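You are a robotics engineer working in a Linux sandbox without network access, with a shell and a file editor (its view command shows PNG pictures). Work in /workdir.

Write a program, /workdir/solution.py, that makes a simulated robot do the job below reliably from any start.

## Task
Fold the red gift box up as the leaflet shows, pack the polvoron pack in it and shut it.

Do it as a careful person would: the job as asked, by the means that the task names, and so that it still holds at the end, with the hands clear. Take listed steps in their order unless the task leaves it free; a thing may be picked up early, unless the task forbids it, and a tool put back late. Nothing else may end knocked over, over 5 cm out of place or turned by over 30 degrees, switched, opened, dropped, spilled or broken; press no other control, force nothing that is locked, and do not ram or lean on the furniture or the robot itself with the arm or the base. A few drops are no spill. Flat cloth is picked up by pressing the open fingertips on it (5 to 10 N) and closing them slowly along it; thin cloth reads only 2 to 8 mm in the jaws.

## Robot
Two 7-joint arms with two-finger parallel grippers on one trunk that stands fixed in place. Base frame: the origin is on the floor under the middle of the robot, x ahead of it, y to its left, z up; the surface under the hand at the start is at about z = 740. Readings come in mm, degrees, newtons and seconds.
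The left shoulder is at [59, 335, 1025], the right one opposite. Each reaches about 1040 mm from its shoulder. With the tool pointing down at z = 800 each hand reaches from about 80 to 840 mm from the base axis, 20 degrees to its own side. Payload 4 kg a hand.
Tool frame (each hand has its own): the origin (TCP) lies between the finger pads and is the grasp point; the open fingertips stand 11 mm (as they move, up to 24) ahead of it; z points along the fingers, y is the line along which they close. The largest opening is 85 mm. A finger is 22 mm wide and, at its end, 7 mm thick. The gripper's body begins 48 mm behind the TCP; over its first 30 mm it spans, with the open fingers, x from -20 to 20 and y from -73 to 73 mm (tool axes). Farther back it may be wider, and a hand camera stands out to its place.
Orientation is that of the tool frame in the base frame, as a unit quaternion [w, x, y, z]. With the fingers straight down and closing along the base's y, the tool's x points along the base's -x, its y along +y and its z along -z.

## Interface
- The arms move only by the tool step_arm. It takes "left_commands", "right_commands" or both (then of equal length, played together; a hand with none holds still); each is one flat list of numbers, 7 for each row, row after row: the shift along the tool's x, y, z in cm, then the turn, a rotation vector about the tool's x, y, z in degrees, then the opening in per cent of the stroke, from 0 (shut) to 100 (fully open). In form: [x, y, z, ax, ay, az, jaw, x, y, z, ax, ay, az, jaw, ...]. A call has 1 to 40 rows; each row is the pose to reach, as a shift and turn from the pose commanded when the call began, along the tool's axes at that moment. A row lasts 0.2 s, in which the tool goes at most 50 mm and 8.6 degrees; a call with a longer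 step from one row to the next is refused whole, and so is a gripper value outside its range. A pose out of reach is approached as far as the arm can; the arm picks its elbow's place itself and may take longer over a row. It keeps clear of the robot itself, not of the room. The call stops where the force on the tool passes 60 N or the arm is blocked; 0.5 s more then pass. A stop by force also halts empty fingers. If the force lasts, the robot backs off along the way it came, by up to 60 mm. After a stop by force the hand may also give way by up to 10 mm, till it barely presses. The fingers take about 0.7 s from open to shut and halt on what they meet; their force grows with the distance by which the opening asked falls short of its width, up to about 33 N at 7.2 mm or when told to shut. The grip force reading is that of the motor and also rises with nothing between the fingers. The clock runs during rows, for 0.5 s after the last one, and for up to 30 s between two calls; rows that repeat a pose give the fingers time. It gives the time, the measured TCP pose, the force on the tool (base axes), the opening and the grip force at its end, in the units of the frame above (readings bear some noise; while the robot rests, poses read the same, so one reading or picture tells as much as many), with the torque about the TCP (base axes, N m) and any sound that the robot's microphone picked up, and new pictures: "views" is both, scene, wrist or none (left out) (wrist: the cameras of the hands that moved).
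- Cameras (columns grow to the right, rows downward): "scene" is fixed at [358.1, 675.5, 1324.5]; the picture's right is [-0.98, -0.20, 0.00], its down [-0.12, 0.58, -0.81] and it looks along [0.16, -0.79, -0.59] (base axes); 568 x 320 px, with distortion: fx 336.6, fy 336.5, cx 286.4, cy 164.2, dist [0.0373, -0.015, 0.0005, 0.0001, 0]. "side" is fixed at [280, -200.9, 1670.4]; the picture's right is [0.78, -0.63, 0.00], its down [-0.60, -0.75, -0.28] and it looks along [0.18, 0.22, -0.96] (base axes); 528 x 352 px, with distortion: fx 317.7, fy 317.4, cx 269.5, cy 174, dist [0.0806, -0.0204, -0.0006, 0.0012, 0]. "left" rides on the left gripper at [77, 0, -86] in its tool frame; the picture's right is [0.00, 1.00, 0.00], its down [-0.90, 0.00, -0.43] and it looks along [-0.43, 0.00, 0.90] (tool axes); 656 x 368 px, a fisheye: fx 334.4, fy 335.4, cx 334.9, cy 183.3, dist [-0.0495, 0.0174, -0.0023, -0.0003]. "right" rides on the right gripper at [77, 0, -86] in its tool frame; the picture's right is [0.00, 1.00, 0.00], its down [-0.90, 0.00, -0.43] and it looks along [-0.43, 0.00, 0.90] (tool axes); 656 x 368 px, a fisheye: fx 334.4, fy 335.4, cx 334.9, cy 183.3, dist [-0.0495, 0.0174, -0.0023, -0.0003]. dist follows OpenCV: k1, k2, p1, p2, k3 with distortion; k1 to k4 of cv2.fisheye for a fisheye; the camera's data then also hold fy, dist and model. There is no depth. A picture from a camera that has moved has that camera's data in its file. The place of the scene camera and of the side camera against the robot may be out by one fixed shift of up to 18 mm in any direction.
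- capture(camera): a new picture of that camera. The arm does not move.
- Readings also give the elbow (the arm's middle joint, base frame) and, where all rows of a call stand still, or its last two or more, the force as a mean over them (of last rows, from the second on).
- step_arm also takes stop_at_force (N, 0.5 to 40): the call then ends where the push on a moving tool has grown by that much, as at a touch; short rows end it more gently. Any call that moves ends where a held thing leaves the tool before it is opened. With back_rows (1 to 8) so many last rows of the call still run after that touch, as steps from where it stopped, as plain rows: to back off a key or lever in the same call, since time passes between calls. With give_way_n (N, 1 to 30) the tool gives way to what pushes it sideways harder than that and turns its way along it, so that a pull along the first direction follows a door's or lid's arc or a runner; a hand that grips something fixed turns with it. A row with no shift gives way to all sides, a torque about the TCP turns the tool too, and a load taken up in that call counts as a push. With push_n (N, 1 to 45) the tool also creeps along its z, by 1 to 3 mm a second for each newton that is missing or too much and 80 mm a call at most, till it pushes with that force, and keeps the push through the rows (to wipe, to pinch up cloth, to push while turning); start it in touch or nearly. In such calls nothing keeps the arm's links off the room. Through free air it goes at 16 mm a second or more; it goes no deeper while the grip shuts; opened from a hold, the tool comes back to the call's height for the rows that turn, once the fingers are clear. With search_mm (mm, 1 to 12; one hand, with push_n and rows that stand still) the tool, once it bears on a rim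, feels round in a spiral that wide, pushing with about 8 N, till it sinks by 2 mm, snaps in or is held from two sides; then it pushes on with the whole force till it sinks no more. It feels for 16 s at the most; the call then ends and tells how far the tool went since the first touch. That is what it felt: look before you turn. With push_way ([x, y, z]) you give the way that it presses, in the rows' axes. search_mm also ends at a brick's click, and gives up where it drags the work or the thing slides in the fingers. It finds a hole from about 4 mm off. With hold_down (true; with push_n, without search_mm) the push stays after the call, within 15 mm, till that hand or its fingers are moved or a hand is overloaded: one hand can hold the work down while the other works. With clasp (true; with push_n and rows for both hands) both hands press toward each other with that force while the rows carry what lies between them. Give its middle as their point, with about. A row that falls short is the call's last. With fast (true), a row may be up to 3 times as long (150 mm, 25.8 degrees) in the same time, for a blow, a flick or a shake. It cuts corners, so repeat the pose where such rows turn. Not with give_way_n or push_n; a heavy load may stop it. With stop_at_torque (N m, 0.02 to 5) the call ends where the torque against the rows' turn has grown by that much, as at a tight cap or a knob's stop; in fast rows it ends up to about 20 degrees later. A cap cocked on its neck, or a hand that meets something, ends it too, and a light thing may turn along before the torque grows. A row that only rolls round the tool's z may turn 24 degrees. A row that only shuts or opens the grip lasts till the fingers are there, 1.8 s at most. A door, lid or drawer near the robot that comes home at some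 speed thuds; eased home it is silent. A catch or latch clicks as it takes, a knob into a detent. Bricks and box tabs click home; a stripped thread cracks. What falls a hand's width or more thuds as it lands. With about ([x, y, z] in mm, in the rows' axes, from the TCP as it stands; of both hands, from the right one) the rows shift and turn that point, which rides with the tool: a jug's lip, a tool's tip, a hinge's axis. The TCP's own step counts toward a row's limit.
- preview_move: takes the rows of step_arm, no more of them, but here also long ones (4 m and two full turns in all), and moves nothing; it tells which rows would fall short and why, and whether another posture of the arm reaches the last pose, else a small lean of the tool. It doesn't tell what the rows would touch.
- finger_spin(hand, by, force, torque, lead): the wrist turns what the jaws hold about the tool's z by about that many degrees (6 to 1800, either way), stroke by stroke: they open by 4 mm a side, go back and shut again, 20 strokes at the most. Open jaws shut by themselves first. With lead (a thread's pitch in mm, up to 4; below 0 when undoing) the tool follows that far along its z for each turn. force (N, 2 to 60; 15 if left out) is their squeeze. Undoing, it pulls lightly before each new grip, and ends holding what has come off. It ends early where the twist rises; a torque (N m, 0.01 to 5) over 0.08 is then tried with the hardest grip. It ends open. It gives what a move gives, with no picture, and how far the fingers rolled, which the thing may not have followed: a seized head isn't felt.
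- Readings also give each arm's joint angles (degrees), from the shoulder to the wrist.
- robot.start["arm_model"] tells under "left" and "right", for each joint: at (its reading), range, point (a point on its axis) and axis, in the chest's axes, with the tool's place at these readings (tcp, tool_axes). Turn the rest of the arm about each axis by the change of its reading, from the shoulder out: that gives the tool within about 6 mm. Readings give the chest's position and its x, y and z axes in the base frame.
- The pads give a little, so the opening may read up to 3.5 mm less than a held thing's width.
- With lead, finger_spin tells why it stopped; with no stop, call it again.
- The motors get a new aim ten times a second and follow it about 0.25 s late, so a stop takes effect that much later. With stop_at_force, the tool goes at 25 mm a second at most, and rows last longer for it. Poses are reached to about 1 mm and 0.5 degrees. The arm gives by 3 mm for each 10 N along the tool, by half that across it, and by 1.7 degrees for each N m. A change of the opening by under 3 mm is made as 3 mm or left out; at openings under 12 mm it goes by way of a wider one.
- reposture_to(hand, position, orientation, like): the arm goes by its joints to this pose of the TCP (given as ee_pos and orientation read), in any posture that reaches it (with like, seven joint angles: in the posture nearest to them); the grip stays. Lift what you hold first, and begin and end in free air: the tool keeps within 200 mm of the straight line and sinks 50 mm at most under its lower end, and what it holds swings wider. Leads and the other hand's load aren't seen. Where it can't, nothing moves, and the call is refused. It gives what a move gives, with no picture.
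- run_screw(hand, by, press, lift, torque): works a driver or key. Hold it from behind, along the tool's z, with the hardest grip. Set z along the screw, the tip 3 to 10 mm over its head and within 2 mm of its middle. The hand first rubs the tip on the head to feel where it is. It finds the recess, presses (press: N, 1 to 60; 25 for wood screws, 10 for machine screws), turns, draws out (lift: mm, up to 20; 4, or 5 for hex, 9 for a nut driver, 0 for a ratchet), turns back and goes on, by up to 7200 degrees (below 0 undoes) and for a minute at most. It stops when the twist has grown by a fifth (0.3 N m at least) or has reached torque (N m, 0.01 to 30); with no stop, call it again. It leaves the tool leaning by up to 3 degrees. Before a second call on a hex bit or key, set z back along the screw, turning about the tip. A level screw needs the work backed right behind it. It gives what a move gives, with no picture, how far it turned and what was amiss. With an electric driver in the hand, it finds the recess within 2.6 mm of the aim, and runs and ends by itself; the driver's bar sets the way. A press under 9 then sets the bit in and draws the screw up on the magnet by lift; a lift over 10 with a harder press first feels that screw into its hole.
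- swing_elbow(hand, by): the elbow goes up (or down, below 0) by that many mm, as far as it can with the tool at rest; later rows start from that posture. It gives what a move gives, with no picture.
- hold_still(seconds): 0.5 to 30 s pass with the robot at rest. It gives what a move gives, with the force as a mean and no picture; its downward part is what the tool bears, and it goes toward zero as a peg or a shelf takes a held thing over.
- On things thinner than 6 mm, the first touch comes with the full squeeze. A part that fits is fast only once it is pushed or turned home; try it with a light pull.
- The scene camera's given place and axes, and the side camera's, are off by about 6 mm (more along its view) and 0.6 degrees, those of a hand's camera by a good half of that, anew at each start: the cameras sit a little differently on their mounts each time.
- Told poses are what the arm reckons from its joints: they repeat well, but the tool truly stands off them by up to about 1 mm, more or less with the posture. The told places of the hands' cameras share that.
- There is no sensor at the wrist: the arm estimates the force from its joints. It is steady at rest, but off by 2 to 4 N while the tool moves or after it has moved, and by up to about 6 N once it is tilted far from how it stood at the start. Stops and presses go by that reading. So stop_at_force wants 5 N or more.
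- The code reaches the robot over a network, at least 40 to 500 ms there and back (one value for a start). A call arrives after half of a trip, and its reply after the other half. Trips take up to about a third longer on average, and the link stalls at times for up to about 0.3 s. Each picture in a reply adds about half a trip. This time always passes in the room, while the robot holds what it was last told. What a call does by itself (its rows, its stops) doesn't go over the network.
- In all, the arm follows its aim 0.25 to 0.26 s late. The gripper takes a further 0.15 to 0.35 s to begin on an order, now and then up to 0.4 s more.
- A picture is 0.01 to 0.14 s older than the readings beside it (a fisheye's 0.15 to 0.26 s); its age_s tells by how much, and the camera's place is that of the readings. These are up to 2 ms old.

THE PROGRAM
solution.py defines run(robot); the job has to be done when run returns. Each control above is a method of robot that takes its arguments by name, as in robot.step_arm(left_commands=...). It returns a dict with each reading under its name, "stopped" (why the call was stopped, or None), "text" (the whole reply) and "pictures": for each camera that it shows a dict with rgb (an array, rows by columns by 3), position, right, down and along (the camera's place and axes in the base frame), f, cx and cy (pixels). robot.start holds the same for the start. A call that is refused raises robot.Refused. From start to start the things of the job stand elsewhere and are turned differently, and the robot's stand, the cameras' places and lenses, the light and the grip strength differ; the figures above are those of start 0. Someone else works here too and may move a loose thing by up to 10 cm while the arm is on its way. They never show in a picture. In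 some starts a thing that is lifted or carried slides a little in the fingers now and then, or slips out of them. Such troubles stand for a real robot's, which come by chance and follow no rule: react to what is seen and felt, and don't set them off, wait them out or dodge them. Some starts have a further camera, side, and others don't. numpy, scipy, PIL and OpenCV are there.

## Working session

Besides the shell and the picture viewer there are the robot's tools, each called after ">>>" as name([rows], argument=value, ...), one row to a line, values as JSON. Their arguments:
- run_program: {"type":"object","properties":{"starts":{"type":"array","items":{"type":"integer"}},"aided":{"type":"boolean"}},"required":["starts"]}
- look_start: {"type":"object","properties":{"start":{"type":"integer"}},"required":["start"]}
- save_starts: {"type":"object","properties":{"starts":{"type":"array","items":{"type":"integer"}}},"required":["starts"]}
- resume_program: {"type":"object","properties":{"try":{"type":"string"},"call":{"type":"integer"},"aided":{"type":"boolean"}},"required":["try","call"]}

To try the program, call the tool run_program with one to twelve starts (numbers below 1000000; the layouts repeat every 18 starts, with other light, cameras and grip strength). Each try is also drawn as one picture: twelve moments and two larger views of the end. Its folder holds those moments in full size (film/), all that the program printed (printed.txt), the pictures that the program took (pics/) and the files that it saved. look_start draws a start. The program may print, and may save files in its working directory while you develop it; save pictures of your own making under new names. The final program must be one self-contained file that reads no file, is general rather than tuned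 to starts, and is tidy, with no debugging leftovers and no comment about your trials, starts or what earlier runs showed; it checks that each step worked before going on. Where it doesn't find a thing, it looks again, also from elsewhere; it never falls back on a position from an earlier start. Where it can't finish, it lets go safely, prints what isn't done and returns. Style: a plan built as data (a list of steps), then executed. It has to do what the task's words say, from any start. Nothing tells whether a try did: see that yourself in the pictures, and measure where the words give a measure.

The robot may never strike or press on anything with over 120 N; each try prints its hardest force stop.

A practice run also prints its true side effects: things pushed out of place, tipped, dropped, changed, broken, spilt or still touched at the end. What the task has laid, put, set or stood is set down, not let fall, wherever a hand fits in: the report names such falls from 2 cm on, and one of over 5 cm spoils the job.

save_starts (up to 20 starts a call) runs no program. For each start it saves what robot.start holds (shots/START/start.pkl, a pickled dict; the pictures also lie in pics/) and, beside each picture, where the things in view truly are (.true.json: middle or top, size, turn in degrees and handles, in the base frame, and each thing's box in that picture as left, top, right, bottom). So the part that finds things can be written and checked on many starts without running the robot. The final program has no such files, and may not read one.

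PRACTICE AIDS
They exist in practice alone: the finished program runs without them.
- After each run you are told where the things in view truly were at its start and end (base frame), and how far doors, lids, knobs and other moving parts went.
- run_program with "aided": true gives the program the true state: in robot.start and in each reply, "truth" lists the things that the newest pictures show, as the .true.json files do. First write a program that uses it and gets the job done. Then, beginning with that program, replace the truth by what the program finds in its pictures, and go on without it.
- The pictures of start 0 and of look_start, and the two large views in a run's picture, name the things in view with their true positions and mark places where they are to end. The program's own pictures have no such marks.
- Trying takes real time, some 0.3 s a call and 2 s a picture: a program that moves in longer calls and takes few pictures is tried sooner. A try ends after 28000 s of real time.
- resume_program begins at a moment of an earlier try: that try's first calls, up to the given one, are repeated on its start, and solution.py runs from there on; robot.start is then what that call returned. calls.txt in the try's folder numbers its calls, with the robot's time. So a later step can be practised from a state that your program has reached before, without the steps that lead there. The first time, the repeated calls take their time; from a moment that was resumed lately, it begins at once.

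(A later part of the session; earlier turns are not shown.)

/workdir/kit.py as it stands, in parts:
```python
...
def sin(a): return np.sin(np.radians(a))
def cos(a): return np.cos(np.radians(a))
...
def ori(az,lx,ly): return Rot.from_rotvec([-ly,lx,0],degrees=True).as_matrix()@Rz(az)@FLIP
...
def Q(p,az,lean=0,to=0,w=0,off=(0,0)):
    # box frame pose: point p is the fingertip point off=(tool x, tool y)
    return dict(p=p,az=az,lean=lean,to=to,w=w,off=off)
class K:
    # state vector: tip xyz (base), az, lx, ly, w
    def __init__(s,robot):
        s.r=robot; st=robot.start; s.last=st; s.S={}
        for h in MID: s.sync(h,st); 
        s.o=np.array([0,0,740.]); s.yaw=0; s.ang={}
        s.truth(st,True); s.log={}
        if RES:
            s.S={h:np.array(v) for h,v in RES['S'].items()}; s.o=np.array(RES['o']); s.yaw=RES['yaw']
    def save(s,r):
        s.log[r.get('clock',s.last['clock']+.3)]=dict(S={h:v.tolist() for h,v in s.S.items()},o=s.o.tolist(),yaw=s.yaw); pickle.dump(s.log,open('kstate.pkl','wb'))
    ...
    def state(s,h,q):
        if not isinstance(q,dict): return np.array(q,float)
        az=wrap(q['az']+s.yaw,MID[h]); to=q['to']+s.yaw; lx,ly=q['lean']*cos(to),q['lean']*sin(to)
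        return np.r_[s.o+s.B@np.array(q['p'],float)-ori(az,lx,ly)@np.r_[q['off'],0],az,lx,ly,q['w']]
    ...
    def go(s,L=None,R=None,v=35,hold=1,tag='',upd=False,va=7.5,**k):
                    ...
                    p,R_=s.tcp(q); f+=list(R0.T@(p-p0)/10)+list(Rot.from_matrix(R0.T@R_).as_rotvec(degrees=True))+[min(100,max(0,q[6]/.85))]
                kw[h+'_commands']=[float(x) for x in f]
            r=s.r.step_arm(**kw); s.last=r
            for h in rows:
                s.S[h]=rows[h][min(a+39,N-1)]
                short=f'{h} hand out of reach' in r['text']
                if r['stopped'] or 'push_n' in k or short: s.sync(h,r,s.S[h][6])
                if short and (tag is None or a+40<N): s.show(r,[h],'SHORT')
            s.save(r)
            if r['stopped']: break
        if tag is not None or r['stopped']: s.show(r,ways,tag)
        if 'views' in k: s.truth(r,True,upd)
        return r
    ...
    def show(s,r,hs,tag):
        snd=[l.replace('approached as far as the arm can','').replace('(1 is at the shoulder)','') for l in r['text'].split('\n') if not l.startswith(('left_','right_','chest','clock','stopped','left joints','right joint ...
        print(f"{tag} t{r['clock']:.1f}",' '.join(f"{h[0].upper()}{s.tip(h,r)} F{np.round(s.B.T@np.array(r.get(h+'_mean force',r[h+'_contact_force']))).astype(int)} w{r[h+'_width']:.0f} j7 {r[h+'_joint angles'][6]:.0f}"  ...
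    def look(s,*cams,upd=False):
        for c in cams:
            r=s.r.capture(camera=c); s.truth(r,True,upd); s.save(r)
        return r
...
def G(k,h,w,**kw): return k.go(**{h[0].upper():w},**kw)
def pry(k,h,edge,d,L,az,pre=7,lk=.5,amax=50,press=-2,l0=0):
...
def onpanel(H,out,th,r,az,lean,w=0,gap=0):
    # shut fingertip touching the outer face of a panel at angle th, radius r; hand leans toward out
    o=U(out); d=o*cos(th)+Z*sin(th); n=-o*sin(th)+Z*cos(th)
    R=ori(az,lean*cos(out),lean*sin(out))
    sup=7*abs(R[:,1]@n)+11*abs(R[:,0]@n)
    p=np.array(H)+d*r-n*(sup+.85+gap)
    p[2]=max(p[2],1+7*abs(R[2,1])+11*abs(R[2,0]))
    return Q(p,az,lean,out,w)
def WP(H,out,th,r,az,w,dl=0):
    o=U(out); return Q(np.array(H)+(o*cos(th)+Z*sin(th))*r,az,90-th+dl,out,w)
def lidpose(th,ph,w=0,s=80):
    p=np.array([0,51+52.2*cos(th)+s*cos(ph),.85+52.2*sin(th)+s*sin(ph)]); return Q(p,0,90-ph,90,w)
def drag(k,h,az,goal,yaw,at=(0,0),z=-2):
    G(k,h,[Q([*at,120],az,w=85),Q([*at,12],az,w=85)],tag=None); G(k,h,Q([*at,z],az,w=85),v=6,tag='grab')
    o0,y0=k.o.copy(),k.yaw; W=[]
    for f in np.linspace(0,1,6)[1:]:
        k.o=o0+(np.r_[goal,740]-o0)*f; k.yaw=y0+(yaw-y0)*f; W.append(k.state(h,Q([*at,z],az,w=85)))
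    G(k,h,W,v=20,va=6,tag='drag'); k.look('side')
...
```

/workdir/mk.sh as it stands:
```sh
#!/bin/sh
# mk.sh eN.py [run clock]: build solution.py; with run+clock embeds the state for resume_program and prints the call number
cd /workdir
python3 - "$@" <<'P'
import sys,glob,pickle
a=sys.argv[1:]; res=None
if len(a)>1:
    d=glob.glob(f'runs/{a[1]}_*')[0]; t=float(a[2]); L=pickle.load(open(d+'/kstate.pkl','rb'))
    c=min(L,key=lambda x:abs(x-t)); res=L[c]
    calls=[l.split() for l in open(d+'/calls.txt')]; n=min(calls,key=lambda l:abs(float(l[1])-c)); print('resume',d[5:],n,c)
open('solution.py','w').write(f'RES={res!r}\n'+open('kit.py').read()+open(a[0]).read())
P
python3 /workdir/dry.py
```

```bash
cd /workdir
python3 - <<'E'
s=open('kit.py').read()
i=s.index('def drag(k'); s=s[:i]
open('kit.py','w').write(s)
E
cat > p.py <<'E'
def side_of(s): return ('right','left') if s>0 else ('left','right')
def carry(k,qs,goal,yaw,v=20):
    o0,y0=k.o.copy(),k.yaw; W={h:[] for h in qs}
    for f in np.linspace(0,1,9)[1:]:
        k.o=o0+(np.r_[goal,740]-o0)*f; k.yaw=y0+(yaw-y0)*f
        for h in qs: W[h].append(k.state(h,qs[h]))
    k.go(**{h[0].upper():W[h] for h in W},v=v,va=6,tag='carry')
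def drag(k,goal,yaw):
    a,b,az=((-110,72),(110,-72),57) if k.yaw<-60 else ((-60,170),(60,-76),26)
    P=lambda z:dict(left=Q([*a,z],az),right=Q([*b,z],az))
    k.go(*P(120).values(),tag=None);k.go(*P(10).values(),tag=None);k.go(*P(-1.5).values(),v=6,tag='grab')
    carry(k,P(-1.5),goal,yaw)
    k.go(*P(100).values(),tag=None);k.look('side',upd=True)
def tuck(k):
    k.go(L=Q([0,260,100],-90),R=Q([0,50,130],90,w=85),tag=None)
    k.go(R=Q([0,150,25],90,35,-90,85),tag=None)
    k.go(R=Q([0,150,-6],90,35,-90,85),v=6)
    pry(k,'left',(0,248),-90,45,-90)
    k.go(R=[Q([0,140,40],90,35,-90,85),Q([-25,-120,100],90)],tag=None)
    k.look('side',upd=True)
def front(k,top=175):
    k.go(L=[Q([0,200,100],-90,20,90,w=85),Q([-25,-5,20],-90,35,90,85)],tag=None)
    k.go(L=Q([-25,-5,-1],-90,35,90,85),v=6)
    pry(k,'right',(-25,-102),90,51,90)
    H=[-25,-51,.85]
    k.go(R=Q([-25,-120,30],0,50,-90),tag=None)
    k.go(R=[Q([-25,-115,6.5],0,50,-90),Q([-25,-99,6.5],0,50,-90)],v=10,tag='under')
    S=lambda t: onpanel(H,-90,t,42,0,np.interp(t,[60,140],[50,35]))
    k.go(R=[S(t) for t in range(20,141,10)],v=10,tag='140')
    k.go(L=[Q([-25,5,15],-90,35,90,85),Q([-25,30,15],-90,35,90,85),Q([-25,30,2],-90,35,90,85)],v=10,tag=None)
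    k.go(R=[S(150),S(top)],v=6,tag='top');k.look('side')
    k.go(R=[S(t) for t in range(150,69,-10)],v=12,tag=None);k.look('side',upd=True)
def back(k,F=86):
    H=[-25,-51,.85]
    k.go(R=[Q([-25,-90,70],0,20,-90,30),WP(H,-90,F,70,0,30),WP(H,-90,F,25,0,30)],v=20,tag=None)
    k.go(R=WP(H,-90,F,25,0,0),hold=3,tag='pinch')
    w=50; lo=(0,-w/2)
    k.go(L=[Q([0,50,40],-90,35,90,85),Q([0,200,90],-45,40,90,w),Q([0,265,30],0,55,90,w,lo)],tag=None)
    k.go(L=[Q([0,262,7],0,55,90,w,lo),Q([0,235,7],0,55,90,w,lo)],v=10,tag='under')
    k.go(L=[Q([0,232,25],0,55,90,w,lo),Q([0,222,55],0,60,90,w,lo),Q([0,171,41],0,64,90,w,lo)],v=10,tag='in')
    k.go(L=Q([0,171,42],0,64,90,0),hold=4,tag='pinch')
    LP=lambda a,b,w=0,s=75: lidpose(a,b,w,s)
    k.go(L=[LP(45,45),LP(80,65),LP(110,80),LP(125,85)],v=12,tag='125');k.look('side')
    k.go(R=WP(H,-90,F,25,0,70),hold=2,tag=None)
    k.go(R=[WP(H,-90,F,90,0,70),Q([0,-240,150],0,20,-90,30)],tag=None);k.look('side')
    for th,ph in[(150,92),(162,96),(172,98)]:
        k.go(L=LP(th,ph),v=10,tag=f'{th} {ph}');k.look('side')
    k.go(L=[LP(150,92),LP(125,82),LP(105,72),LP(86,58,0,72)],v=12);k.look('side',upd=True)
def unlid(k,goal):
    carry(k,dict(left=lidpose(86,58,0,72)),goal,-90)
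    k.go(L=lidpose(86,58,30,72),hold=3,tag=None)
    k.go(L=lidpose(86,58,30,160),tag=None);k.look('side',upd=True)
    k.go(L=[Q([-60,60,260],-45),Q([-60,0,240],-90)],R=Q([230,-60,150],-90,20,0),tag=None)
def holdfloor(k,s,x=-30,z=-5):
    h=side_of(s)[1]; out=90+90*s
    G(k,h,[Q([s*x,0,130],-90,20,out),Q([s*x,0,12],-90,25,out)],tag=None); G(k,h,Q([s*x,0,z],-90,25,out),v=6,tag='hold')
def unhold(k,s,x=-30):
    G(k,side_of(s)[1],[Q([s*x,0,100],-90,25,90+90*s),Q([-s*200,-30,150],-90,25,90+90*s)],tag=None)
def ear(k,s,f,wall=85,top=150,hgt=12):
    h=side_of(s)[0]; X=np.array([s,0,0.]); up=np.array([0,f*cos(wall),sin(wall)]); inn=np.array([0,-f*sin(wall),cos(wall)])
    H=np.array([s*88.4,f*51,.85])+up*hgt; to=90-90*s; to+=-s*12 if f>0 else 0
    R=ori(-90,42*cos(to),42*sin(to))
    def P(t,gap=0):
        d=X*cos(t)+inn*sin(t); n=-X*sin(t)+inn*cos(t); r=np.interp(t,[90,150],[31,39])
        c=H+d*r-n*(.85+gap)-R[:,1]*7*np.clip(3*R[:,1]@n,-1,1)-R[:,0]*11*np.clip(3*R[:,0]@n,-1,1)
        c[2]=max(c[2],9); return Q(c,-90,42,to)
    a=P(-45,6); b=dict(a,p=a['p']+[s*35,f*15,0]); c=dict(a,p=a['p']+[s*70,f*15,60])
    G(k,h,[c,b,a],tag=None)
    G(k,h,[P(t) for t in range(-30,top+1,15)],v=10,tag='ear'); k.look('side')
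    e=P(75); G(k,h,[P(t) for t in range(top-15,74,-15)]+[dict(e,p=e['p']+[s*40,0,10]),dict(e,p=e['p']+[s*70,0,60])],v=20,tag=None)
def unstick(k,s,y=-22):
    h,g=side_of(s); out=90-90*s
    k.go(**{g[0].upper():[Q([s*60,y,170],-90,20,out+180),Q([s*112,y,15],-90,30,out+180)],h[0].upper():Q([s*240,y,100],out+180,20,out)},tag=None)
    G(k,g,Q([s*112,y,-9],-90,30,out+180),v=6,tag='hold')
    pry(k,h,(s*198,y),out+180,53,out+180)
    k.go(**{g[0].upper():Q([s*60,0,110],-90,25,out+180),h[0].upper():Q([s*230,-60,100],-90,30,out)},tag=None); k.look('side',upd=True)
def roll(k,s,y=0):
    h=side_of(s)[0]; out=90-90*s
    E=lambda a: np.array([s*cos(a),0,sin(a)])
    def A(o,ph,r,lean,w,which=1):
        n=E(o+ph+90); R=ori(-90,s*lean,0)
        p=np.array([s*90.8,y,.85])+52*E(o)+4.7*E(o+ph/2)+r*E(o+ph)-n*(.85+3.5*abs(R[:,1]@n))
        return Q(p,-90,lean,out,w,(0,which*s*(w/2+3.5)))
    O=lambda x,z,lean,w: Q([s*x,y,z],-90,lean,out,w,(0,-s*w/2))
    G(k,h,[O(225,40,50,30),O(210,6.5,50,30)],tag=None)
    G(k,h,O(186,6.5,50,30),v=10,tag='under')
    G(k,h,[A(10,22,40,50,30,-1),A(25,32,40,50,30,-1),A(40,40,40,45,30,-1)],v=10,tag='40');k.look('side')
    G(k,h,[A(25,25,40,50,30,-1),A(15,18,42,50,30,-1),O(215,35,50,30),O(215,15,50,0)],v=15,tag=None);k.look('side')
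    G(k,h,[A(10,15,40,50,0),A(25,30,40,50,0),A(40,40,38,50,25),A(60,52,35,48,45),A(72,66,33,42,48),O(93,42,35,44)],v=10,tag='90');k.look('side')
    G(k,h,[O(92.5,42,18,37),O(92.5,38,0,31)],v=10,tag='120');k.look('side')
    G(k,h,[O(92.5,24,0,22)],v=6,tag='150');k.look('side')
    G(k,h,[O(92.5,18,0,12)],v=6,hold=2,tag='170');k.look('side')
    G(k,h,Q([s*88.4,y,14],-90,0,out,0),v=6,hold=3,tag='shut');k.look('side')
    G(k,h,Q([s*88.4,y,16],-90,0,out,25),v=6,hold=3,tag='open');k.look('side')
    G(k,h,Q([s*88.4,y,90],-90,0,out,25),tag=None);k.look('side',h)
E
sed -i "s/open('kit.py').read()+open(a\[0\]).read()/open('kit.py').read()+open('p.py').read()+open(a[0]).read()/" mk.sh
cat > e14.py <<'E'
def run(robot):
    k=K(robot)
    drag(k,(400,130),0);tuck(k);front(k);back(k);unlid(k,(390,150))
    unstick(k,1);holdfloor(k,1);ear(k,1,-1);ear(k,1,1);roll(k,1)
E
./mk.sh e14.py; python3 dry.py 4
```

```text
dry ok 96 calls 196 s
dry ok 96 calls 192 s
```

>>> run_program(starts=[4], aided=true)

```text
start 4: the program ran to its end; ended at 184 s after 95 calls; force stops 1, the hardest at 62 N; side effects: gift box back is still touched; gift box lid is still touched; picture: runs/020_start4/film.png
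truly, at the start (base frame, mm): red gift box middle [383.0, 96.0, 741.0], turned -90.0 degrees; polvoron pack middle [426.0, -288.0, 753.0], turned -91.0 degrees; red gift box inside top [387.0, 96.0, 742.0], turned -90.0 degrees; red gift box left lid wing middle [537.0, 198.0, 741.0], turned to 0.0 degrees (shut 90.0, open 0.0); red gift box left back ear middle [458.0, 207.0, 741.0], turned to 0.0 degrees (shut 90.0, open 0.0); red gift box lid middle [536.0, 96.0, 741.0], turned to -0.0 degrees (shut 90.0, open 0.0); red gift box back wall middle [460.0, 96.0, 741.0], turned to -0.0 degrees (shut 90.0, open 0.0); red gift box tuck flap middle [608.0, 96.0, 741.0], turned to -0.0 degrees (shut 90.0, open 0.0); red gift box left outer wall middle [383.0, 213.0, 741.0], turned to -0.0 degrees (shut 90.0, open 0.0); red gift box left wall top middle [383.0, 242.0, 741.0], turned to -0.0 degrees (shut 90.0, open 0.0); red gift box left inner wall middle [383.0, 269.0, 741.0], turned to -0.0 degrees (shut 90.0, open 0.0); red gift box right inner wall middle [382.0, -76.0, 741.0], turned to -0.0 degrees (shut 90.0, open 0.0); red gift box right lid wing middle [537.0, -6.0, 741.0], turned to 0.0 degrees (shut 90.0, open 0.0); red gift box right wall top middle [382.0, -49.0, 741.0], turned to -0.0 degrees (shut 90.0, open 0.0); red gift box right back ear middle [458.0, -14.0, 741.0], turned to 0.0 degrees (shut 90.0, open 0.0); red gift box left front ear middle [308.0, 207.0, 741.0], turned to -0.0 degrees (shut 90.0, open 0.0)
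truly, at the end (base frame, mm): red gift box middle [220.0, 283.0, 742.0], turned -131.0 degrees; polvoron pack middle [426.0, -288.0, 753.0], turned -91.0 degrees; red gift box inside top [223.0, 280.0, 743.0], turned -131.0 degrees; red gift box back wall middle [278.0, 232.0, 742.0], turned to -1.7 degrees (shut 90.0, open 0.0); red gift box lid middle [335.0, 183.0, 741.0], turned to 1.4 degrees (shut 90.0, open 0.0); red gift box right lid wing middle [270.0, 105.0, 745.0], turned to 13.4 degrees (shut 90.0, open 0.0); red gift box right back ear middle [204.0, 150.0, 742.0], turned to 1.3 degrees (shut 90.0, open 0.0); red gift box tuck flap middle [388.0, 137.0, 752.0], turned to 27.3 degrees (shut 90.0, open 0.0); red gift box left lid wing middle [403.0, 258.0, 741.0], turned to 0.7 degrees (shut 90.0, open 0.0); red gift box left back ear middle [349.0, 317.0, 742.0], turned to 1.4 degrees (shut 90.0, open 0.0); red gift box right outer wall middle [143.0, 195.0, 742.0], turned to 0.0 degrees (shut 90.0, open 0.0); red gift box right wall top middle [124.0, 174.0, 742.0], turned to 0.8 degrees (shut 90.0, open 0.0); red gift box left outer wall middle [297.0, 371.0, 742.0], turned to -0.0 degrees (shut 90.0, open 0.0); red gift box front wall middle [163.0, 333.0, 748.0], turned to 15.3 degrees (shut 90.0, open 0.0); red gift box right inner wall middle [106.0, 153.0, 743.0], turned to 0.9 degrees (shut 90.0, open 0.0); red gift box left wall top middle [315.0, 393.0, 742.0], turned to 0.5 degrees (shut 90.0, open 0.0)
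truly, parts that move: red gift box left lid wing turns from 90 (shut) to 0 (open) degrees: 0 at the start, 0 to 0.7 on the way, 0.7 at the end; red gift box left back ear turns from 90 (shut) to 0 (open) degrees: 0 at the start, 0 to 1.5 on the way, 1.4 at the end; red gift box lid turns from 90 (shut) to 0 (open) degrees: -0 at the start, -0 to 49.9 on the way, 1.4 at the end; red gift box back wall turns from 90 (shut) to 0 (open) degrees: -0 at the start, -1.7 to 10.4 on the way, -1.7 at the end; red gift box tuck flap turns from 90 (shut) to 0 (open) degrees: -0 at the start, -0 to 67.9 on the way, 27.3 at the end; red gift box left outer wall turns from 90 (shut) to 0 (open) degrees: -0 at the start, -0.4 to 0.5 on the way, -0 at the end; red gift box left wall top turns from 90 (shut) to 0 (open) degrees: -0 at the start, -0 to 0.7 on the way, 0.5 at the end; red gift box left inner wall turns from 90 (shut) to 0 (open) degrees: -0 at the start, -0 to -0 on the way, -0 at the end
tk=27
SHORT t162.6 R[143.6  34.1  22.4] F[-1  1  1] w0 j7 175  right hand out of reach, : row 9 (row 9: joint 4, 7 at its end ; short by 19.0 mm and 1.0 degrees) stops so far: 1, the hardest at 62 N
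SHORT t164.1 R[153.6  30.8  26. ] F[0 1 0] w10 j7 176  right hand out of reach, : row 1 (row 1: joint 4, 7 at its end ; short by 18.0 mm and 3.0 degrees) stops so far: 1, the hardest at 62 N
under t165.2 R[160.9  23.   24. ] F[-1  1  0] w30 j7 176  right hand out of reach, : row 2 (row 2: joint 4, 7 at its end ; short by 10.0 mm and 3.0 degrees) stops so far: 1, the hardest at 62 N
40 t166.5 R[167.3  12.1  33.6] F[-1  1 -1] w30 j7 176  right hand out of reach, : row 3 (row 3: joint 4, 7 at its end ; short by 8.0 mm and 3.0 degrees) stops so far: 1, the hardest at 62 N
   T: B=-2 F=15 LBe=1 RBe=1 Rw=13 box [220.0, 284.0, 742.0] yaw -131.0 tilt 0 lid=1 tk=27
SHORT t168.1 R[163.5   9.   44.8] F[ 0  1 -1] w30 j7 175  right hand out of reach, : row 2 (row 2: joint 4, 7 at its end ; short by 12.0 mm and 2.0 degrees) stops so far: 1, the hardest at 62 N
   T: B=-2 F=15 LBe=1 RBe=1 Rw=13 box [220.0, 283.0, 742.0] yaw -131.0 tilt 0 lid=1 tk=27
90 t170.0 R[168.4   8.3  38.7] F[-1  0  0] w0 j7 176  right hand out of reach, : row 2 (row 2: joint 4, 7 at its end ; short by 10.0 mm and 2.0 degrees) stops so far: 1, the hardest at 62 N
   T: B=-2 F=15 LBe=1 RBe=1 Rw=13 box [220.0, 283.0, 742.0] yaw -131.0 tilt 0 lid=1 tk=27
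120 t174.3 R[77.7 -0.4 38.1] F[-1  0  0] w30 j7 126  stops so far: 1, the hardest at 62 N
   T: B=-2 F=15 LBe=1 RBe=1 Rw=13 box [220.0, 283.0, 742.0] yaw -131.0 tilt 0 lid=1 tk=27
150 t176.1 R[82.2 -0.  23.7] F[0 0 1] w22 j7 127  stops so far: 1, the hardest at 62 N
   T: B=-2 F=15 LBe=1 RBe=1 Rw=13 box [220.0, 283.0, 742.0] yaw -131.0 tilt 0 lid=1 tk=27
170 t177.9 R[87.3 -0.1 18.1] F[0 1 0] w12 j7 127  stops so far: 1, the hardest at 62 N
   T: B=-2 F=15 LBe=1 RBe=1 Rw=13 box [220.0, 283.0, 742.0] yaw -131.0 tilt 0 lid=1 tk=27
shut t179.6 R[89.3 -0.4 14.5] F[0 2 1] w0 j7 128  stops so far: 1, the hardest at 62 N
   T: B=-2 F=15 LBe=1 RBe=1 Rw=13 box [220.0, 283.0, 742.0] yaw -131.0 tilt 0 lid=1 tk=27
open t182.0 R[89.3 -0.3 15.9] F[ 0  1 -1] w25 j7 127  stops so far: 1, the hardest at 62 N
   T: B=-2 F=15 LBe=1 RBe=1 Rw=13 box [220.0, 283.0, 742.0] yaw -131.0 tilt 0 lid=1 tk=27
   T: B=-2 F=15 LBe=1 RBe=1 Rw=13 box [220.0, 283.0, 742.0] yaw -131.0 tilt 0 lid=1 tk=27
   T: B=-2 F=15 LBe=1 RBe=1 Rw=13 box [220.0, 283.0, 742.0] yaw -131.0 tilt 0 lid=1 tk=27
```

```bash
cd /workdir && cut -c1-200 runs/020_start4/printed.txt | head -30
```

```text
   T: box [383.0, 96.0, 741.0] yaw -90.0 tilt 0
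grab t9.6 L[-109.4   72.6    1.1] F[-2 -1  8] w0 j7 14 R[110.  -72.2   1.1] F[-1  0  6] w0 j7 -89  
carry t13.7 L[-107.5   73.3    1. ] F[ 2  4 10] w0 j7 -45 R[110.4 -73.1   0.8] F[-2 -3  6] w0 j7 -4  
   T: box [394.0, 111.0, 741.0] yaw -27.0 tilt 0
 t25.4 R[ -0.4 150.9   6.9] F[-1 -8 18] w86 j7 -34  
pre t30.3 L[  0.5 261.8  -0.3] F[-2 16  4] w0 j7 113  
pry t33.2 L[  0.4 246.8  28.3] F[-3 14  9] w0 j7 132  
   T: box [394.0, 111.0, 741.0] yaw -27.0 tilt 0 tk=18
 t42.8 L[-24.8  -5.8   7.4] F[-4  1 21] w86 j7 127  
pre t47.7 R[ -25.3 -113.8   -0.8] F[ -1 -12   7] w0 j7 -24  
pry t50.6 R[-24.8 -97.7  28.2] F[  0 -15   7] w0 j7 -40  
SHORT t56.5 R[ -25.3 -123.    30. ] F[-1  0  1] w0 j7 51  right hand out of reach, : row 8 (row 8: joint 4 at its end ; short by 2.0 mm and 3.0 degrees)
under t57.6 R[ -23.9 -119.2   27.5] F[-1  0  0] w0 j7 46  right hand out of reach, : row 2 (row 2: joint 4 at its end ; short by 4.0 mm and 6.0 degrees)
140 t58.7 R[ -23.5 -113.1   25.6] F[-1  0  0] w0 j7 43  right hand out of reach, : row 2 (row 2: joint 4 at its end ; short by 3.0 mm and 6.0 degrees)
top t65.9 R[-24.5 -10.    8.8] F[-1  0  1] w0 j7 23  
   T: F=15 box [396.0, 114.0, 741.0] yaw -27.0 tilt 0
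   T: F=15 box [396.0, 114.0, 741.0] yaw -27.0 tilt 0
pinch t74.7 R[-24.9 -52.7  25.2] F[-1  0  0] w0 j7 40  
under t81.0 L[ -0.2 220.4  27.4] F[-4  2  0] w50 j7 62  
in t84.3 L[  0.1 159.5  63.6] F[-4  2  0] w50 j7 62  
pinch t86.5 L[  0.2 170.7  42.2] F[-2  2  1] w2 j7 62  
125 t90.5 L[  0.9  27.1 119.2] F[-2  3 -1] w2 j7 12  
   T: B=10 F=15 box [324.0, -26.0, 744.0] yaw -27.0 tilt 4 lid=25 tk=44
   T: B=5 F=15 box [325.0, -21.0, 743.0] yaw -27.0 tilt 3 lid=37 tk=38
150 92 t97.5 L[  0.4   2.8 102.4] F[0 1 2] w2 j7 -2  
   T: B=1 F=15 box [313.0, -46.0, 741.0] yaw -27.0 tilt 0 lid=37 tk=49
162 96 t99.1 L[ 0.8 -6.6 92.1] F[0 1 1] w2 j7 -9  
   T: F=15 box [308.0, -58.0, 741.0] yaw -27.0 tilt 0 lid=32 tk=59
172 98 t100.6 L[  0.4 -11.7  82.6] F[0 1 0] w2 j7 -13  
   T: F=15 box [304.0, -66.0, 741.0] yaw -27.0 tilt 0 lid=26 tk=68
```

```bash
cd /workdir && python3 - <<'E'
s=open('kit.py').read()
s=s.replace("            s.save(r)\n            if r['stopped']: break\n","            s.save(r)\n            if 'out of reach' in r['text'] or (r['stopped'] and not k.get('stop_at_force')): s.show(r,ways,'ABORT '+str(tag)); raise Abort\n            if r['stopped']: break\n")
s=s.replace("class K:","class Abort(Exception): pass\nclass K:")
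open('kit.py','w').write(s)
E
cat > tail.py <<'E'
def run(robot):
    try: main(K(robot))
    except Abort: print('aborted')
E
sed -i "s/+open(a\[0\]).read())/+open(a[0]).read()+open('tail.py').read())/" mk.sh
cat > e15.py <<'E'
def main(k):
    d=1
    for z,v,lean,to,w in[(-1.5,20,0,0,0),(-1.5,6,0,0,0),(-6,20,0,0,0),(.3,20,0,0,0),(-1.5,20,15,180,0),(-1.5,20,15,90,0),(-1.5,20,0,0,85)]:
        P=lambda x,z:Q([x,0,z+11*sin(lean)*(to==90)+7*sin(lean)*(to==180)],-90,lean,to,w)
        k.go(L=P(0,12),tag=None);k.go(L=P(0,z),v=6,hold=2,tag=f'{z} {v} {lean} {to} {w}')
        k.go(L=P(-60*d,z),v=v,hold=2);k.go(L=P(-60*d,12),tag=None);k.look('side',upd=True);d=-d
E
./mk.sh e15.py
```

```text
dry ok 35 calls 48 s
```

>>> run_program(starts=[4], aided=true)

```text
start 4: the program ran to its end; ended at 46 s after 35 calls; force stops 0; side effects: none; picture: runs/021_start4/film.png
truly, at the start (base frame, mm): red gift box middle [383.0, 96.0, 741.0], turned -90.0 degrees; polvoron pack middle [426.0, -288.0, 753.0], turned -91.0 degrees; red gift box inside top [387.0, 96.0, 742.0], turned -90.0 degrees; red gift box left lid wing middle [537.0, 198.0, 741.0], turned to 0.0 degrees (shut 90.0, open 0.0); red gift box left back ear middle [458.0, 207.0, 741.0], turned to 0.0 degrees (shut 90.0, open 0.0); red gift box lid middle [536.0, 96.0, 741.0], turned to -0.0 degrees (shut 90.0, open 0.0); red gift box back wall middle [460.0, 96.0, 741.0], turned to -0.0 degrees (shut 90.0, open 0.0); red gift box tuck flap middle [608.0, 96.0, 741.0], turned to -0.0 degrees (shut 90.0, open 0.0); red gift box left outer wall middle [383.0, 213.0, 741.0], turned to -0.0 degrees (shut 90.0, open 0.0); red gift box left wall top middle [383.0, 242.0, 741.0], turned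 to -0.0 degrees (shut 90.0, open 0.0); red gift box left inner wall middle [383.0, 269.0, 741.0], turned to -0.0 degrees (shut 90.0, open 0.0); red gift box right inner wall middle [382.0, -76.0, 741.0], turned to -0.0 degrees (shut 90.0, open 0.0); red gift box right lid wing middle [537.0, -6.0, 741.0], turned to 0.0 degrees (shut 90.0, open 0.0); red gift box right wall top middle [382.0, -49.0, 741.0], turned to -0.0 degrees (shut 90.0, open 0.0); red gift box right back ear middle [458.0, -14.0, 741.0], turned to 0.0 degrees (shut 90.0, open 0.0); red gift box left front ear middle [308.0, 207.0, 741.0], turned to -0.0 degrees (shut 90.0, open 0.0)
truly, at the end (base frame, mm): red gift box middle [388.0, 130.0, 741.0], turned -92.0 degrees; polvoron pack middle [426.0, -288.0, 753.0], turned -91.0 degrees; red gift box inside top [392.0, 129.0, 742.0], turned -92.0 degrees; red gift box left outer wall middle [391.0, 246.0, 741.0], turned to 0.1 degrees (shut 90.0, open 0.0); red gift box front wall middle [311.0, 132.0, 741.0], turned to 0.3 degrees (shut 90.0, open 0.0); red gift box back wall middle [465.0, 127.0, 741.0], turned to -0.0 degrees (shut 90.0, open 0.0); red gift box left front ear middle [316.0, 242.0, 741.0], turned to 0.0 degrees (shut 90.0, open 0.0); red gift box left back ear middle [467.0, 238.0, 741.0], turned to 0.6 degrees (shut 90.0, open 0.0); red gift box left wall top middle [392.0, 275.0, 741.0], turned to -0.0 degrees (shut 90.0, open 0.0); red gift box left inner wall middle [393.0, 302.0, 741.0], turned to -0.0 degrees (shut 90.0, open 0.0); red gift box right outer wall middle [384.0, 13.0, 741.0], turned to 0.2 degrees (shut 90.0, open 0.0); red gift box lid middle [541.0, 125.0, 741.0], turned to 0.0 degrees (shut 90.0, open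 0.0); red gift box right front ear middle [309.0, 22.0, 741.0], turned to 0.6 degrees (shut 90.0, open 0.0); red gift box right back ear middle [460.0, 17.0, 741.0], turned to 0.6 degrees (shut 90.0, open 0.0); red gift box left lid wing middle [545.0, 226.0, 741.0], turned to 0.3 degrees (shut 90.0, open 0.0); red gift box right wall top middle [383.0, -16.0, 741.0], turned to -0.0 degrees (shut 90.0, open 0.0)
truly, parts that move: red gift box left lid wing turns from 90 (shut) to 0 (open) degrees: 0 at the start, 0 to 0.3 on the way, 0.3 at the end; red gift box left back ear turns from 90 (shut) to 0 (open) degrees: 0 at the start, 0 to 0.6 on the way, 0.6 at the end; red gift box lid turns from 90 (shut) to 0 (open) degrees: -0 at the start, -0.2 to -0 on the way, 0 at the end; red gift box back wall turns from 90 (shut) to 0 (open) degrees: -0 at the start, -0 to 0.2 on the way, -0 at the end; red gift box tuck flap turns from 90 (shut) to 0 (open) degrees: -0 at the start, -0 to -0 on the way, -0 at the end; red gift box left outer wall turns from 90 (shut) to 0 (open) degrees: -0 at the start, -0 to 0.2 on the way, 0.1 at the end; red gift box left wall top turns from 90 (shut) to 0 (open) degrees: -0 at the start, -0 to -0 on the way, -0 at the end; red gift box left inner wall turns from 90 (shut) to 0 (open) degrees: -0 at the start, -0 to -0 on the way, -0 at the end
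   T: box [383.0, 96.0, 741.0] yaw -90.0 tilt 0
-1.5 20 0 0 0 t4.6 L[0.  0.6 1.2] F[-3 -1  5] w0 j7 114  
 t6.3 L[-57.7   1.1   1.1] F[ 2 -2  7] w0 j7 120  
   T: box [384.0, 117.0, 741.0] yaw -91.0 tilt 0
-1.5 6 0 0 0 t10.7 L[-0.  -0.2  1.4] F[-2 -1  6] w0 j7 117  
 t13.8 L[59.2  1.3  1.5] F[-6  1  6] w0 j7 112  
   T: box [385.0, 89.0, 741.0] yaw -90.0 tilt 0
-6 20 0 0 0 t17.9 L[0.3 0.3 1.2] F[-3 -3 16] w0 j7 114  
 t19.6 L[-54.7   2.1   1.1] F[ 4 -1 15] w0 j7 118  
   T: box [387.0, 119.0, 741.0] yaw -91.0 tilt 0
0.3 20 0 0 0 t23.6 L[ 0.  -0.2  1.6] F[-2 -2  5] w0 j7 117  
 t25.3 L[60.8  0.2  1.4] F[-2  0  3] w0 j7 114  
   T: box [387.0, 110.0, 741.0] yaw -91.0 tilt 0
-1.5 20 15 180 0 t29.7 L[0.  0.7 2.1] F[-2  0  5] w0 j7 128  
 t31.4 L[-58.6   0.9   2.1] F[-1 -1  6] w0 j7 134  
   T: box [388.0, 133.0, 741.0] yaw -91.0 tilt 0
-1.5 20 15 90 0 t35.9 L[ 0.7 -0.   4. ] F[-1 -2  8] w0 j7 133  
 t37.6 L[59.   0.6  4.1] F[-5 -2  6] w0 j7 128  
   T: box [387.0, 105.0, 741.0] yaw -91.0 tilt 0
-1.5 20 0 0 85 t42.5 L[0.2 0.6 1.8] F[-1  0  6] w86 j7 114  
 t44.2 L[-57.6   0.9   1.6] F[ 1 -1  6] w86 j7 120  
   T: box [388.0, 130.0, 741.0] yaw -92.0 tilt 0
```

```bash
cd /workdir && python3 - <<'E'
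s=open('p.py').read()
i=s.index('def drag(k'); j=s.index('def tuck(k')
s=s[:i]+'''def drag(k,goal,yaw):
    P=lambda z,c=3:dict(left=Q([-142.5-c,62+c,z],90),right=Q([142.5+c,-62-c,z],90))
    k.go(*P(120,8).values(),tag=None);k.go(*P(8,8).values(),tag=None);k.go(*[[a,b] for a,b in zip(P(-1.2,8).values(),P(-1.2).values())],v=6,tag='grab')
    carry(k,P(-1.2),goal,yaw)
    k.go(*[[a,b] for a,b in zip(P(3,7).values(),P(100,8).values())],tag=None);k.look('side',upd=True)
'''+s[j:]
open('p.py','w').write(s)
E
cat > e14.py <<'E'
def main(k):
    drag(k,(400,130),0);tuck(k);front(k);back(k);unlid(k,(390,150))
    unstick(k,1);holdfloor(k,1);ear(k,1,-1);ear(k,1,1);roll(k,1)
E
./mk.sh e14.py
```

```text
dry ok 96 calls 201 s
```

>>> run_program(starts=[4], aided=true)

```text
start 4: the program ran to its end; ended at 197 s after 95 calls; force stops 0; side effects: gift box is still touched; picture: runs/022_start4/film.png
truly, at the start (base frame, mm): red gift box middle [383.0, 96.0, 741.0], turned -90.0 degrees; polvoron pack middle [426.0, -288.0, 753.0], turned -91.0 degrees; red gift box inside top [387.0, 96.0, 742.0], turned -90.0 degrees; red gift box left lid wing middle [537.0, 198.0, 741.0], turned to 0.0 degrees (shut 90.0, open 0.0); red gift box left back ear middle [458.0, 207.0, 741.0], turned to 0.0 degrees (shut 90.0, open 0.0); red gift box lid middle [536.0, 96.0, 741.0], turned to -0.0 degrees (shut 90.0, open 0.0); red gift box back wall middle [460.0, 96.0, 741.0], turned to -0.0 degrees (shut 90.0, open 0.0); red gift box tuck flap middle [608.0, 96.0, 741.0], turned to -0.0 degrees (shut 90.0, open 0.0); red gift box left outer wall middle [383.0, 213.0, 741.0], turned to -0.0 degrees (shut 90.0, open 0.0); red gift box left wall top middle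 [383.0, 242.0, 741.0], turned to -0.0 degrees (shut 90.0, open 0.0); red gift box left inner wall middle [383.0, 269.0, 741.0], turned to -0.0 degrees (shut 90.0, open 0.0); red gift box right inner wall middle [382.0, -76.0, 741.0], turned to -0.0 degrees (shut 90.0, open 0.0); red gift box right lid wing middle [537.0, -6.0, 741.0], turned to 0.0 degrees (shut 90.0, open 0.0); red gift box right wall top middle [382.0, -49.0, 741.0], turned to -0.0 degrees (shut 90.0, open 0.0); red gift box right back ear middle [458.0, -14.0, 741.0], turned to 0.0 degrees (shut 90.0, open 0.0); red gift box left front ear middle [308.0, 207.0, 741.0], turned to -0.0 degrees (shut 90.0, open 0.0)
truly, at the end (base frame, mm): red gift box middle [388.0, 157.0, 741.0], turned -86.0 degrees; polvoron pack middle [426.0, -288.0, 753.0], turned -91.0 degrees; red gift box inside top [392.0, 157.0, 742.0], turned -86.0 degrees; red gift box front wall middle [334.0, 153.0, 766.0], turned to 81.9 degrees (shut 90.0, open 0.0); red gift box back wall middle [444.0, 160.0, 767.0], turned to 80.0 degrees (shut 90.0, open 0.0); red gift box left outer wall middle [381.0, 274.0, 741.0], turned to 0.2 degrees (shut 90.0, open 0.0); red gift box right front ear middle [361.0, 62.0, 768.0], turned to 76.8 degrees (shut 90.0, open 0.0); red gift box left back ear middle [443.0, 270.0, 764.0], turned to -16.5 degrees (shut 90.0, open 0.0); red gift box left front ear middle [316.0, 260.0, 763.0], turned to -31.4 degrees (shut 90.0, open 0.0); red gift box right back ear middle [429.0, 64.0, 769.0], turned to 70.9 degrees (shut 90.0, open 0.0); red gift box right lid wing middle [487.0, 61.0, 832.0], turned to -0.4 degrees (shut 90.0, open 0.0); red gift box left wall top middle [379.0, 302.0,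 741.0], turned to -0.1 degrees (shut 90.0, open 0.0); red gift box right outer wall middle [395.0, 40.0, 743.0], turned to 4.8 degrees (shut 90.0, open 0.0); red gift box lid middle [480.0, 163.0, 830.0], turned to -29.9 degrees (shut 90.0, open 0.0); red gift box right wall top middle [397.0, 12.0, 746.0], turned to 0.8 degrees (shut 90.0, open 0.0); red gift box right inner wall middle [399.0, -14.0, 756.0], turned to 16.9 degrees (shut 90.0, open 0.0)
truly, parts that move: red gift box left lid wing turns from 90 (shut) to 0 (open) degrees: 0 at the start, 0 to 0.2 on the way, 0.2 at the end; red gift box left back ear turns from 90 (shut) to 0 (open) degrees: 0 at the start, -31.5 to 0.2 on the way, -16.5 at the end; red gift box lid turns from 90 (shut) to 0 (open) degrees: -0 at the start, -59.5 to 14.4 on the way, -29.9 at the end; red gift box back wall turns from 90 (shut) to 0 (open) degrees: -0 at the start, -0.1 to 157.4 on the way, 80 at the end; red gift box tuck flap turns from 90 (shut) to 0 (open) degrees: -0 at the start, -0 to 45.1 on the way, 8.6 at the end; red gift box left outer wall turns from 90 (shut) to 0 (open) degrees: -0 at the start, -0 to 0.3 on the way, 0.2 at the end; red gift box left wall top turns from 90 (shut) to 0 (open) degrees: -0 at the start, -0.1 to -0 on the way, -0.1 at the end; red gift box left inner wall turns from 90 (shut) to 0 (open) degrees: -0 at the start, -0 to 0.2 on the way, 0.2 at the end
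33 box [409.0, 126.0, 741.0] yaw -2.0 tilt 0 lid=-60 tk=1
 t106.7 L[  0.2  92.2 114.5] F[-1  1  3] w2 j7 -22  
   T: B=82 F=85 LBe=-17 LFe=-33 RBe=-17 box [406.0, 128.0, 741.0] yaw -3.0 tilt 0 lid=-24 tk=2
carry t112.9 L[  1.   92.6 114.9] F[-3  0  2] w2 j7 39  
   T: B=81 F=85 LBe=-17 RBe=-17 RFe=-33 box [384.0, 149.0, 741.0] yaw -90.0 tilt 0 lid=-31 tk=9
hold t130.7 L[113.4 -21.7   2. ] F[-8 -1 25] w0 j7 66  
pre t135.7 R[208.6 -22.6  -0.6] F[11 -1  5] w0 j7 26  
pry t138.8 R[185.1 -22.3  29.1] F[3 0 0] w0 j7 42  
   T: B=80 F=85 LBe=-17 LFe=-33 RBe=-17 RFe=-33 Ri=16 box [385.0, 155.0, 741.0] yaw -90.0 tilt 0 lid=-31 tk=9
hold t147.8 L[-29.7   0.2   2.1] F[-6 -4 19] w0 j7 105  
ear t154.8 R[ 60.2 -21.3  10.3] F[1 0 0] w0 j7 103  
   T: B=80 F=82 LBe=-17 LFe=-33 RBe=-17 RFe=147 Ri=16 box [385.0, 155.0, 741.0] yaw -90.0 tilt 0 lid=-31
ear t165.0 R[58.9 20.9  9.2] F[ 1 -1 -1] w0 j7 110  
   T: B=84 F=83 LBe=-17 LFe=-32 RBe=136 RFe=77 Ri=16 box [388.0, 158.0, 741.0] yaw -86.0 tilt 0 lid=-30
under t172.1 R[176.5  -0.6  18.2] F[ 1 -1  0] w30 j7 102  
40 t175.2 R[130.5  -0.5  90.2] F[0 0 0] w30 j7 58  
   T: B=80 F=81 LBe=-16 LFe=-32 RBe=71 RFe=60 Ri=16 Ro=3 box [388.0, 157.0, 741.0] yaw -86.0 tilt 0 lid=-30
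   T: B=80 F=81 LBe=-16 LFe=-32 RBe=71 Ri=16 Ro=3 box [388.0, 157.0, 741.0] yaw -86.0 tilt 0 lid=-30
90 t184.0 R[75.1 -0.5 54.4] F[ 0 -1  0] w44 j7 88  
   T: B=80 F=81 LBe=-16 LFe=-31 RBe=71 RFe=81 Ri=17 Ro=5 box [388.0, 157.0, 741.0] yaw -86.0 tilt 0 lid=-30
120 t186.3 R[77.2 -0.7 38.3] F[-1  0  2] w33 j7 92  
   T: B=80 F=81 LBe=-16 LFe=-31 RBe=71 RFe=82 Ri=17 Ro=5 box [388.0, 157.0, 741.0] yaw -86.0 tilt 0 lid=-30
150 t188.1 R[82.2 -0.1 24.3] F[0 0 2] w22 j7 91  
   T: B=80 F=82 LBe=-16 LFe=-31 RBe=71 RFe=83 Ri=17 Ro=5 box [388.0, 157.0, 741.0] yaw -86.0 tilt 0 lid=-30
170 t189.8 R[86.7 -0.5 18.3] F[-1  1  1] w12 j7 91  
   T: B=80 F=82 LBe=-16 LFe=-31 RBe=71 RFe=83 Ri=17 Ro=5 box [388.0, 157.0, 741.0] yaw -86.0 tilt 0 lid=-30
shut t191.6 R[88.9 -0.8 15. ] F[0 0 2] w2 j7 91  
   T: B=80 F=82 LBe=-16 LFe=-31 RBe=71 RFe=87 Ri=17 Ro=5 box [388.0, 157.0, 741.0] yaw -86.0 tilt 0 lid=-30
open t193.9 R[88.8 -0.7 16.2] F[-1  0  1] w25 j7 91  
   T: B=80 F=82 LBe=-16 LFe=-31 RBe=71 RFe=77 Ri=17 Ro=5 box [388.0, 157.0, 741.0] yaw -86.0 tilt 0 lid=-30
   T: B=80 F=82 LBe=-16 LFe=-31 RBe=71 RFe=77 Ri=17 Ro=5 box [388.0, 157.0, 741.0] yaw -86.0 tilt 0 lid=-30
   T: B=80 F=82 LBe=-16 LFe=-31 RBe=71 RFe=77 Ri=17 Ro=5 box [388.0, 157.0, 741.0] yaw -86.0 tilt 0 lid=-30
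```

```bash
cd /workdir && cut -c1-150 runs/022_start4/printed.txt | head -32
```

```text
   T: box [383.0, 96.0, 741.0] yaw -90.0 tilt 0
grab t9.2 L[-145.9   65.9   -0.5] F[-3  2  2] w0 j7 -7 R[146.  -65.5  -0.9] F[ 0 -1  0] w0 j7 -59  
carry t16.0 L[-145.9   65.1   -0.6] F[1 4 3] w0 j7 -168 R[144.7 -64.4  -0.9] F[0 0 0] w0 j7 31  
   T: box [405.0, 132.0, 741.0] yaw -1.0 tilt 0
 t28.1 R[ -0.4 151.5   7.1] F[-4 -6 19] w86 j7 11  
pre t33.0 L[ -0.7 261.8  -0.3] F[ 0 18  6] w0 j7 27  
pry t35.9 L[ -0.1 245.2  28.2] F[-1 18 13] w0 j7 55  
   T: box [406.0, 132.0, 741.0] yaw -2.0 tilt 0 tk=19
 t45.6 L[-24.9  -5.8   7.5] F[-3  3 21] w86 j7 11  
pre t50.5 R[ -25.3 -114.    -0.5] F[ -1 -13   9] w0 j7 6  
pry t53.5 R[-25.6 -97.6  30.3] F[ -2 -15  10] w0 j7 10  
under t61.0 R[-25.6 -99.8   6.6] F[-1 -3  0] w0 j7 -20  
140 t64.5 R[-25.2 -20.8  30. ] F[ 0 -4  2] w0 j7 -32  
top t68.6 R[-25.6 -11.4  17. ] F[-3 -7 17] w0 j7 -31  
   T: F=158 LFe=-54 RFe=-54 box [406.0, 135.0, 741.0] yaw -2.0 tilt 0
   T: F=85 LFe=-33 RFe=-33 box [406.0, 135.0, 741.0] yaw -2.0 tilt 0
pinch t77.3 R[-25.3 -52.8  25.8] F[1 3 1] w2 j7 -58  
under t83.7 L[ -0.5 220.7  27.4] F[-1  2  0] w50 j7 7  
in t87.0 L[  0.1 161.5  63.7] F[-2  8  2] w51 j7 6  
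pinch t89.1 L[ -0.6 169.9  42.3] F[-2  3  1] w2 j7 8  
125 t93.2 L[ -0.5  27.5 120.7] F[-2  5  4] w2 j7 -52  
   T: B=118 F=87 LFe=-33 RFe=-33 box [407.0, 131.0, 741.0] yaw -2.0 tilt 0 lid=-32
   T: B=115 F=85 LFe=-33 RFe=-33 box [409.0, 126.0, 741.0] yaw -2.0 tilt 0 lid=-30 tk=1
150 92 t100.0 L[  1.7  -0.6 106.9] F[1 1 9] w2 j7 -63  
   T: B=142 F=85 LBe=-4 LFe=-33 RBe=-4 RFe=-33 box [409.0, 126.0, 741.0] yaw -2.0 tilt 0 lid=-51 tk=2
162 96 t101.5 L[  1.6 -10.3 100.9] F[-4  0 17] w2 j7 -67  
   T: B=150 F=85 LBe=-15 LFe=-33 RBe=-15 RFe=-33 box [409.0, 126.0, 741.0] yaw -2.0 tilt 0 lid=-54 tk=1
172 98 t103.1 L[  1.8 -16.3  94.2] F[-1 -1 21] w2 j7 -69  
   T: B=157 F=85 LBe=-32 LFe=-33 RBe=-32 RFe=-33 box [409.0, 126.0, 741.0] yaw -2.0 tilt 0 lid=-60 tk=1
 t106.7 L[  0.2  92.2 114.5] F[-1  1  3] w2 j7 -22  
   T: B=82 F=85 LBe=-17 LFe=-33 RBe=-17 box [406.0, 128.0, 741.0] yaw -3.0 tilt 0 lid=-24 tk=2
carry t112.9 L[  1.   92.6 114.9] F[-3  0  2] w2 j7 39  
```

```bash
cd /workdir && python3 - <<'E'
s=open('p.py').read()
i=s.index('def ear(k'); j=s.index('def unstick(k')
s=s[:i]+'''def ear(k,s,f,wall=83,top=150,hgt=12):
    h=side_of(s)[0]; X=np.array([s,0,0.]); up=np.array([0,f*cos(wall),sin(wall)]); inn=np.array([0,-f*sin(wall),cos(wall)])
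    H=np.array([s*88.4,f*51,.85])+up*hgt; to=90-90*s; to+=-s*12 if f>0 else 0
    def P(t,gap=0):
        lean=np.interp(t,[0,50],[53,42]) if f>0 else 42; R=ori(-90,lean*cos(to),lean*sin(to))
        d=X*cos(t)+inn*sin(t); n=-X*sin(t)+inn*cos(t); r=np.interp(t,[0,90,150],[38,31,39])
        c=H+d*r-n*(.85+gap)-R[:,1]*7*np.clip(3*R[:,1]@n,-1,1)-R[:,0]*11*np.clip(3*R[:,0]@n,-1,1)
        c[2]=max(c[2],np.interp(t,[0,50],[16,9])); return Q(c,-90,lean,to)
    a=P(-40,6); b=dict(a,p=a['p']+[s*35,f*15,0]); c=dict(a,p=a['p']+[s*70,f*15,60])
    G(k,h,[c,b,a],tag=None)
    G(k,h,[P(t) for t in range(-30,top+1,15)],v=10,tag='ear'); k.look('side')
    e=P(75); G(k,h,[P(t) for t in range(top-15,74,-15)]+[dict(e,p=e['p']+[s*40,0,10]),dict(e,p=e['p']+[s*70,0,60])],v=20,tag=None)
'''+s[j:]
s=s.replace("""    G(k,h,O(186,6.5,50,30),v=10,tag='under')
    G(k,h,[A(10,22,40,50,30,-1),A(25,32,40,50,30,-1),A(40,40,40,45,30,-1)],v=10,tag='40');k.look('side')
    G(k,h,[A(25,25,40,50,30,-1),A(15,18,42,50,30,-1),O(215,35,50,30),O(215,15,50,0)],v=15,tag=None);k.look('side')
    G(k,h,[A(10,15,40,50,0),""","""    G(k,h,O(184,6.5,50,30),v=10,tag='under')
    G(k,h,[A(8,22,27,50,30,-1),A(25,32,27,50,30,-1),A(42,42,27,45,30,-1)],v=10,tag='40');k.look('side')
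    G(k,h,[A(25,25,30,50,30,-1),O(185,25,50,30),O(215,35,50,30),O(215,22,50,0)],v=15,tag=None);k.look('side')
    G(k,h,[A(10,15,36,50,0),""").replace("A(25,30,40,50,0),A(40,40,38,50,25)","A(25,30,36,50,0),A(40,40,36,50,25)")
open('p.py','w').write(s)
E
cat > e16.py <<'E'
def main(k):
    ear(k,1,-1);ear(k,1,1);roll(k,1)
E
./mk.sh e16.py 022 147.8
```

```text
resume 022_start4 ['66', '147.8', 's', 'step_arm'] 147.8
dry ok 29 calls 46 s
```

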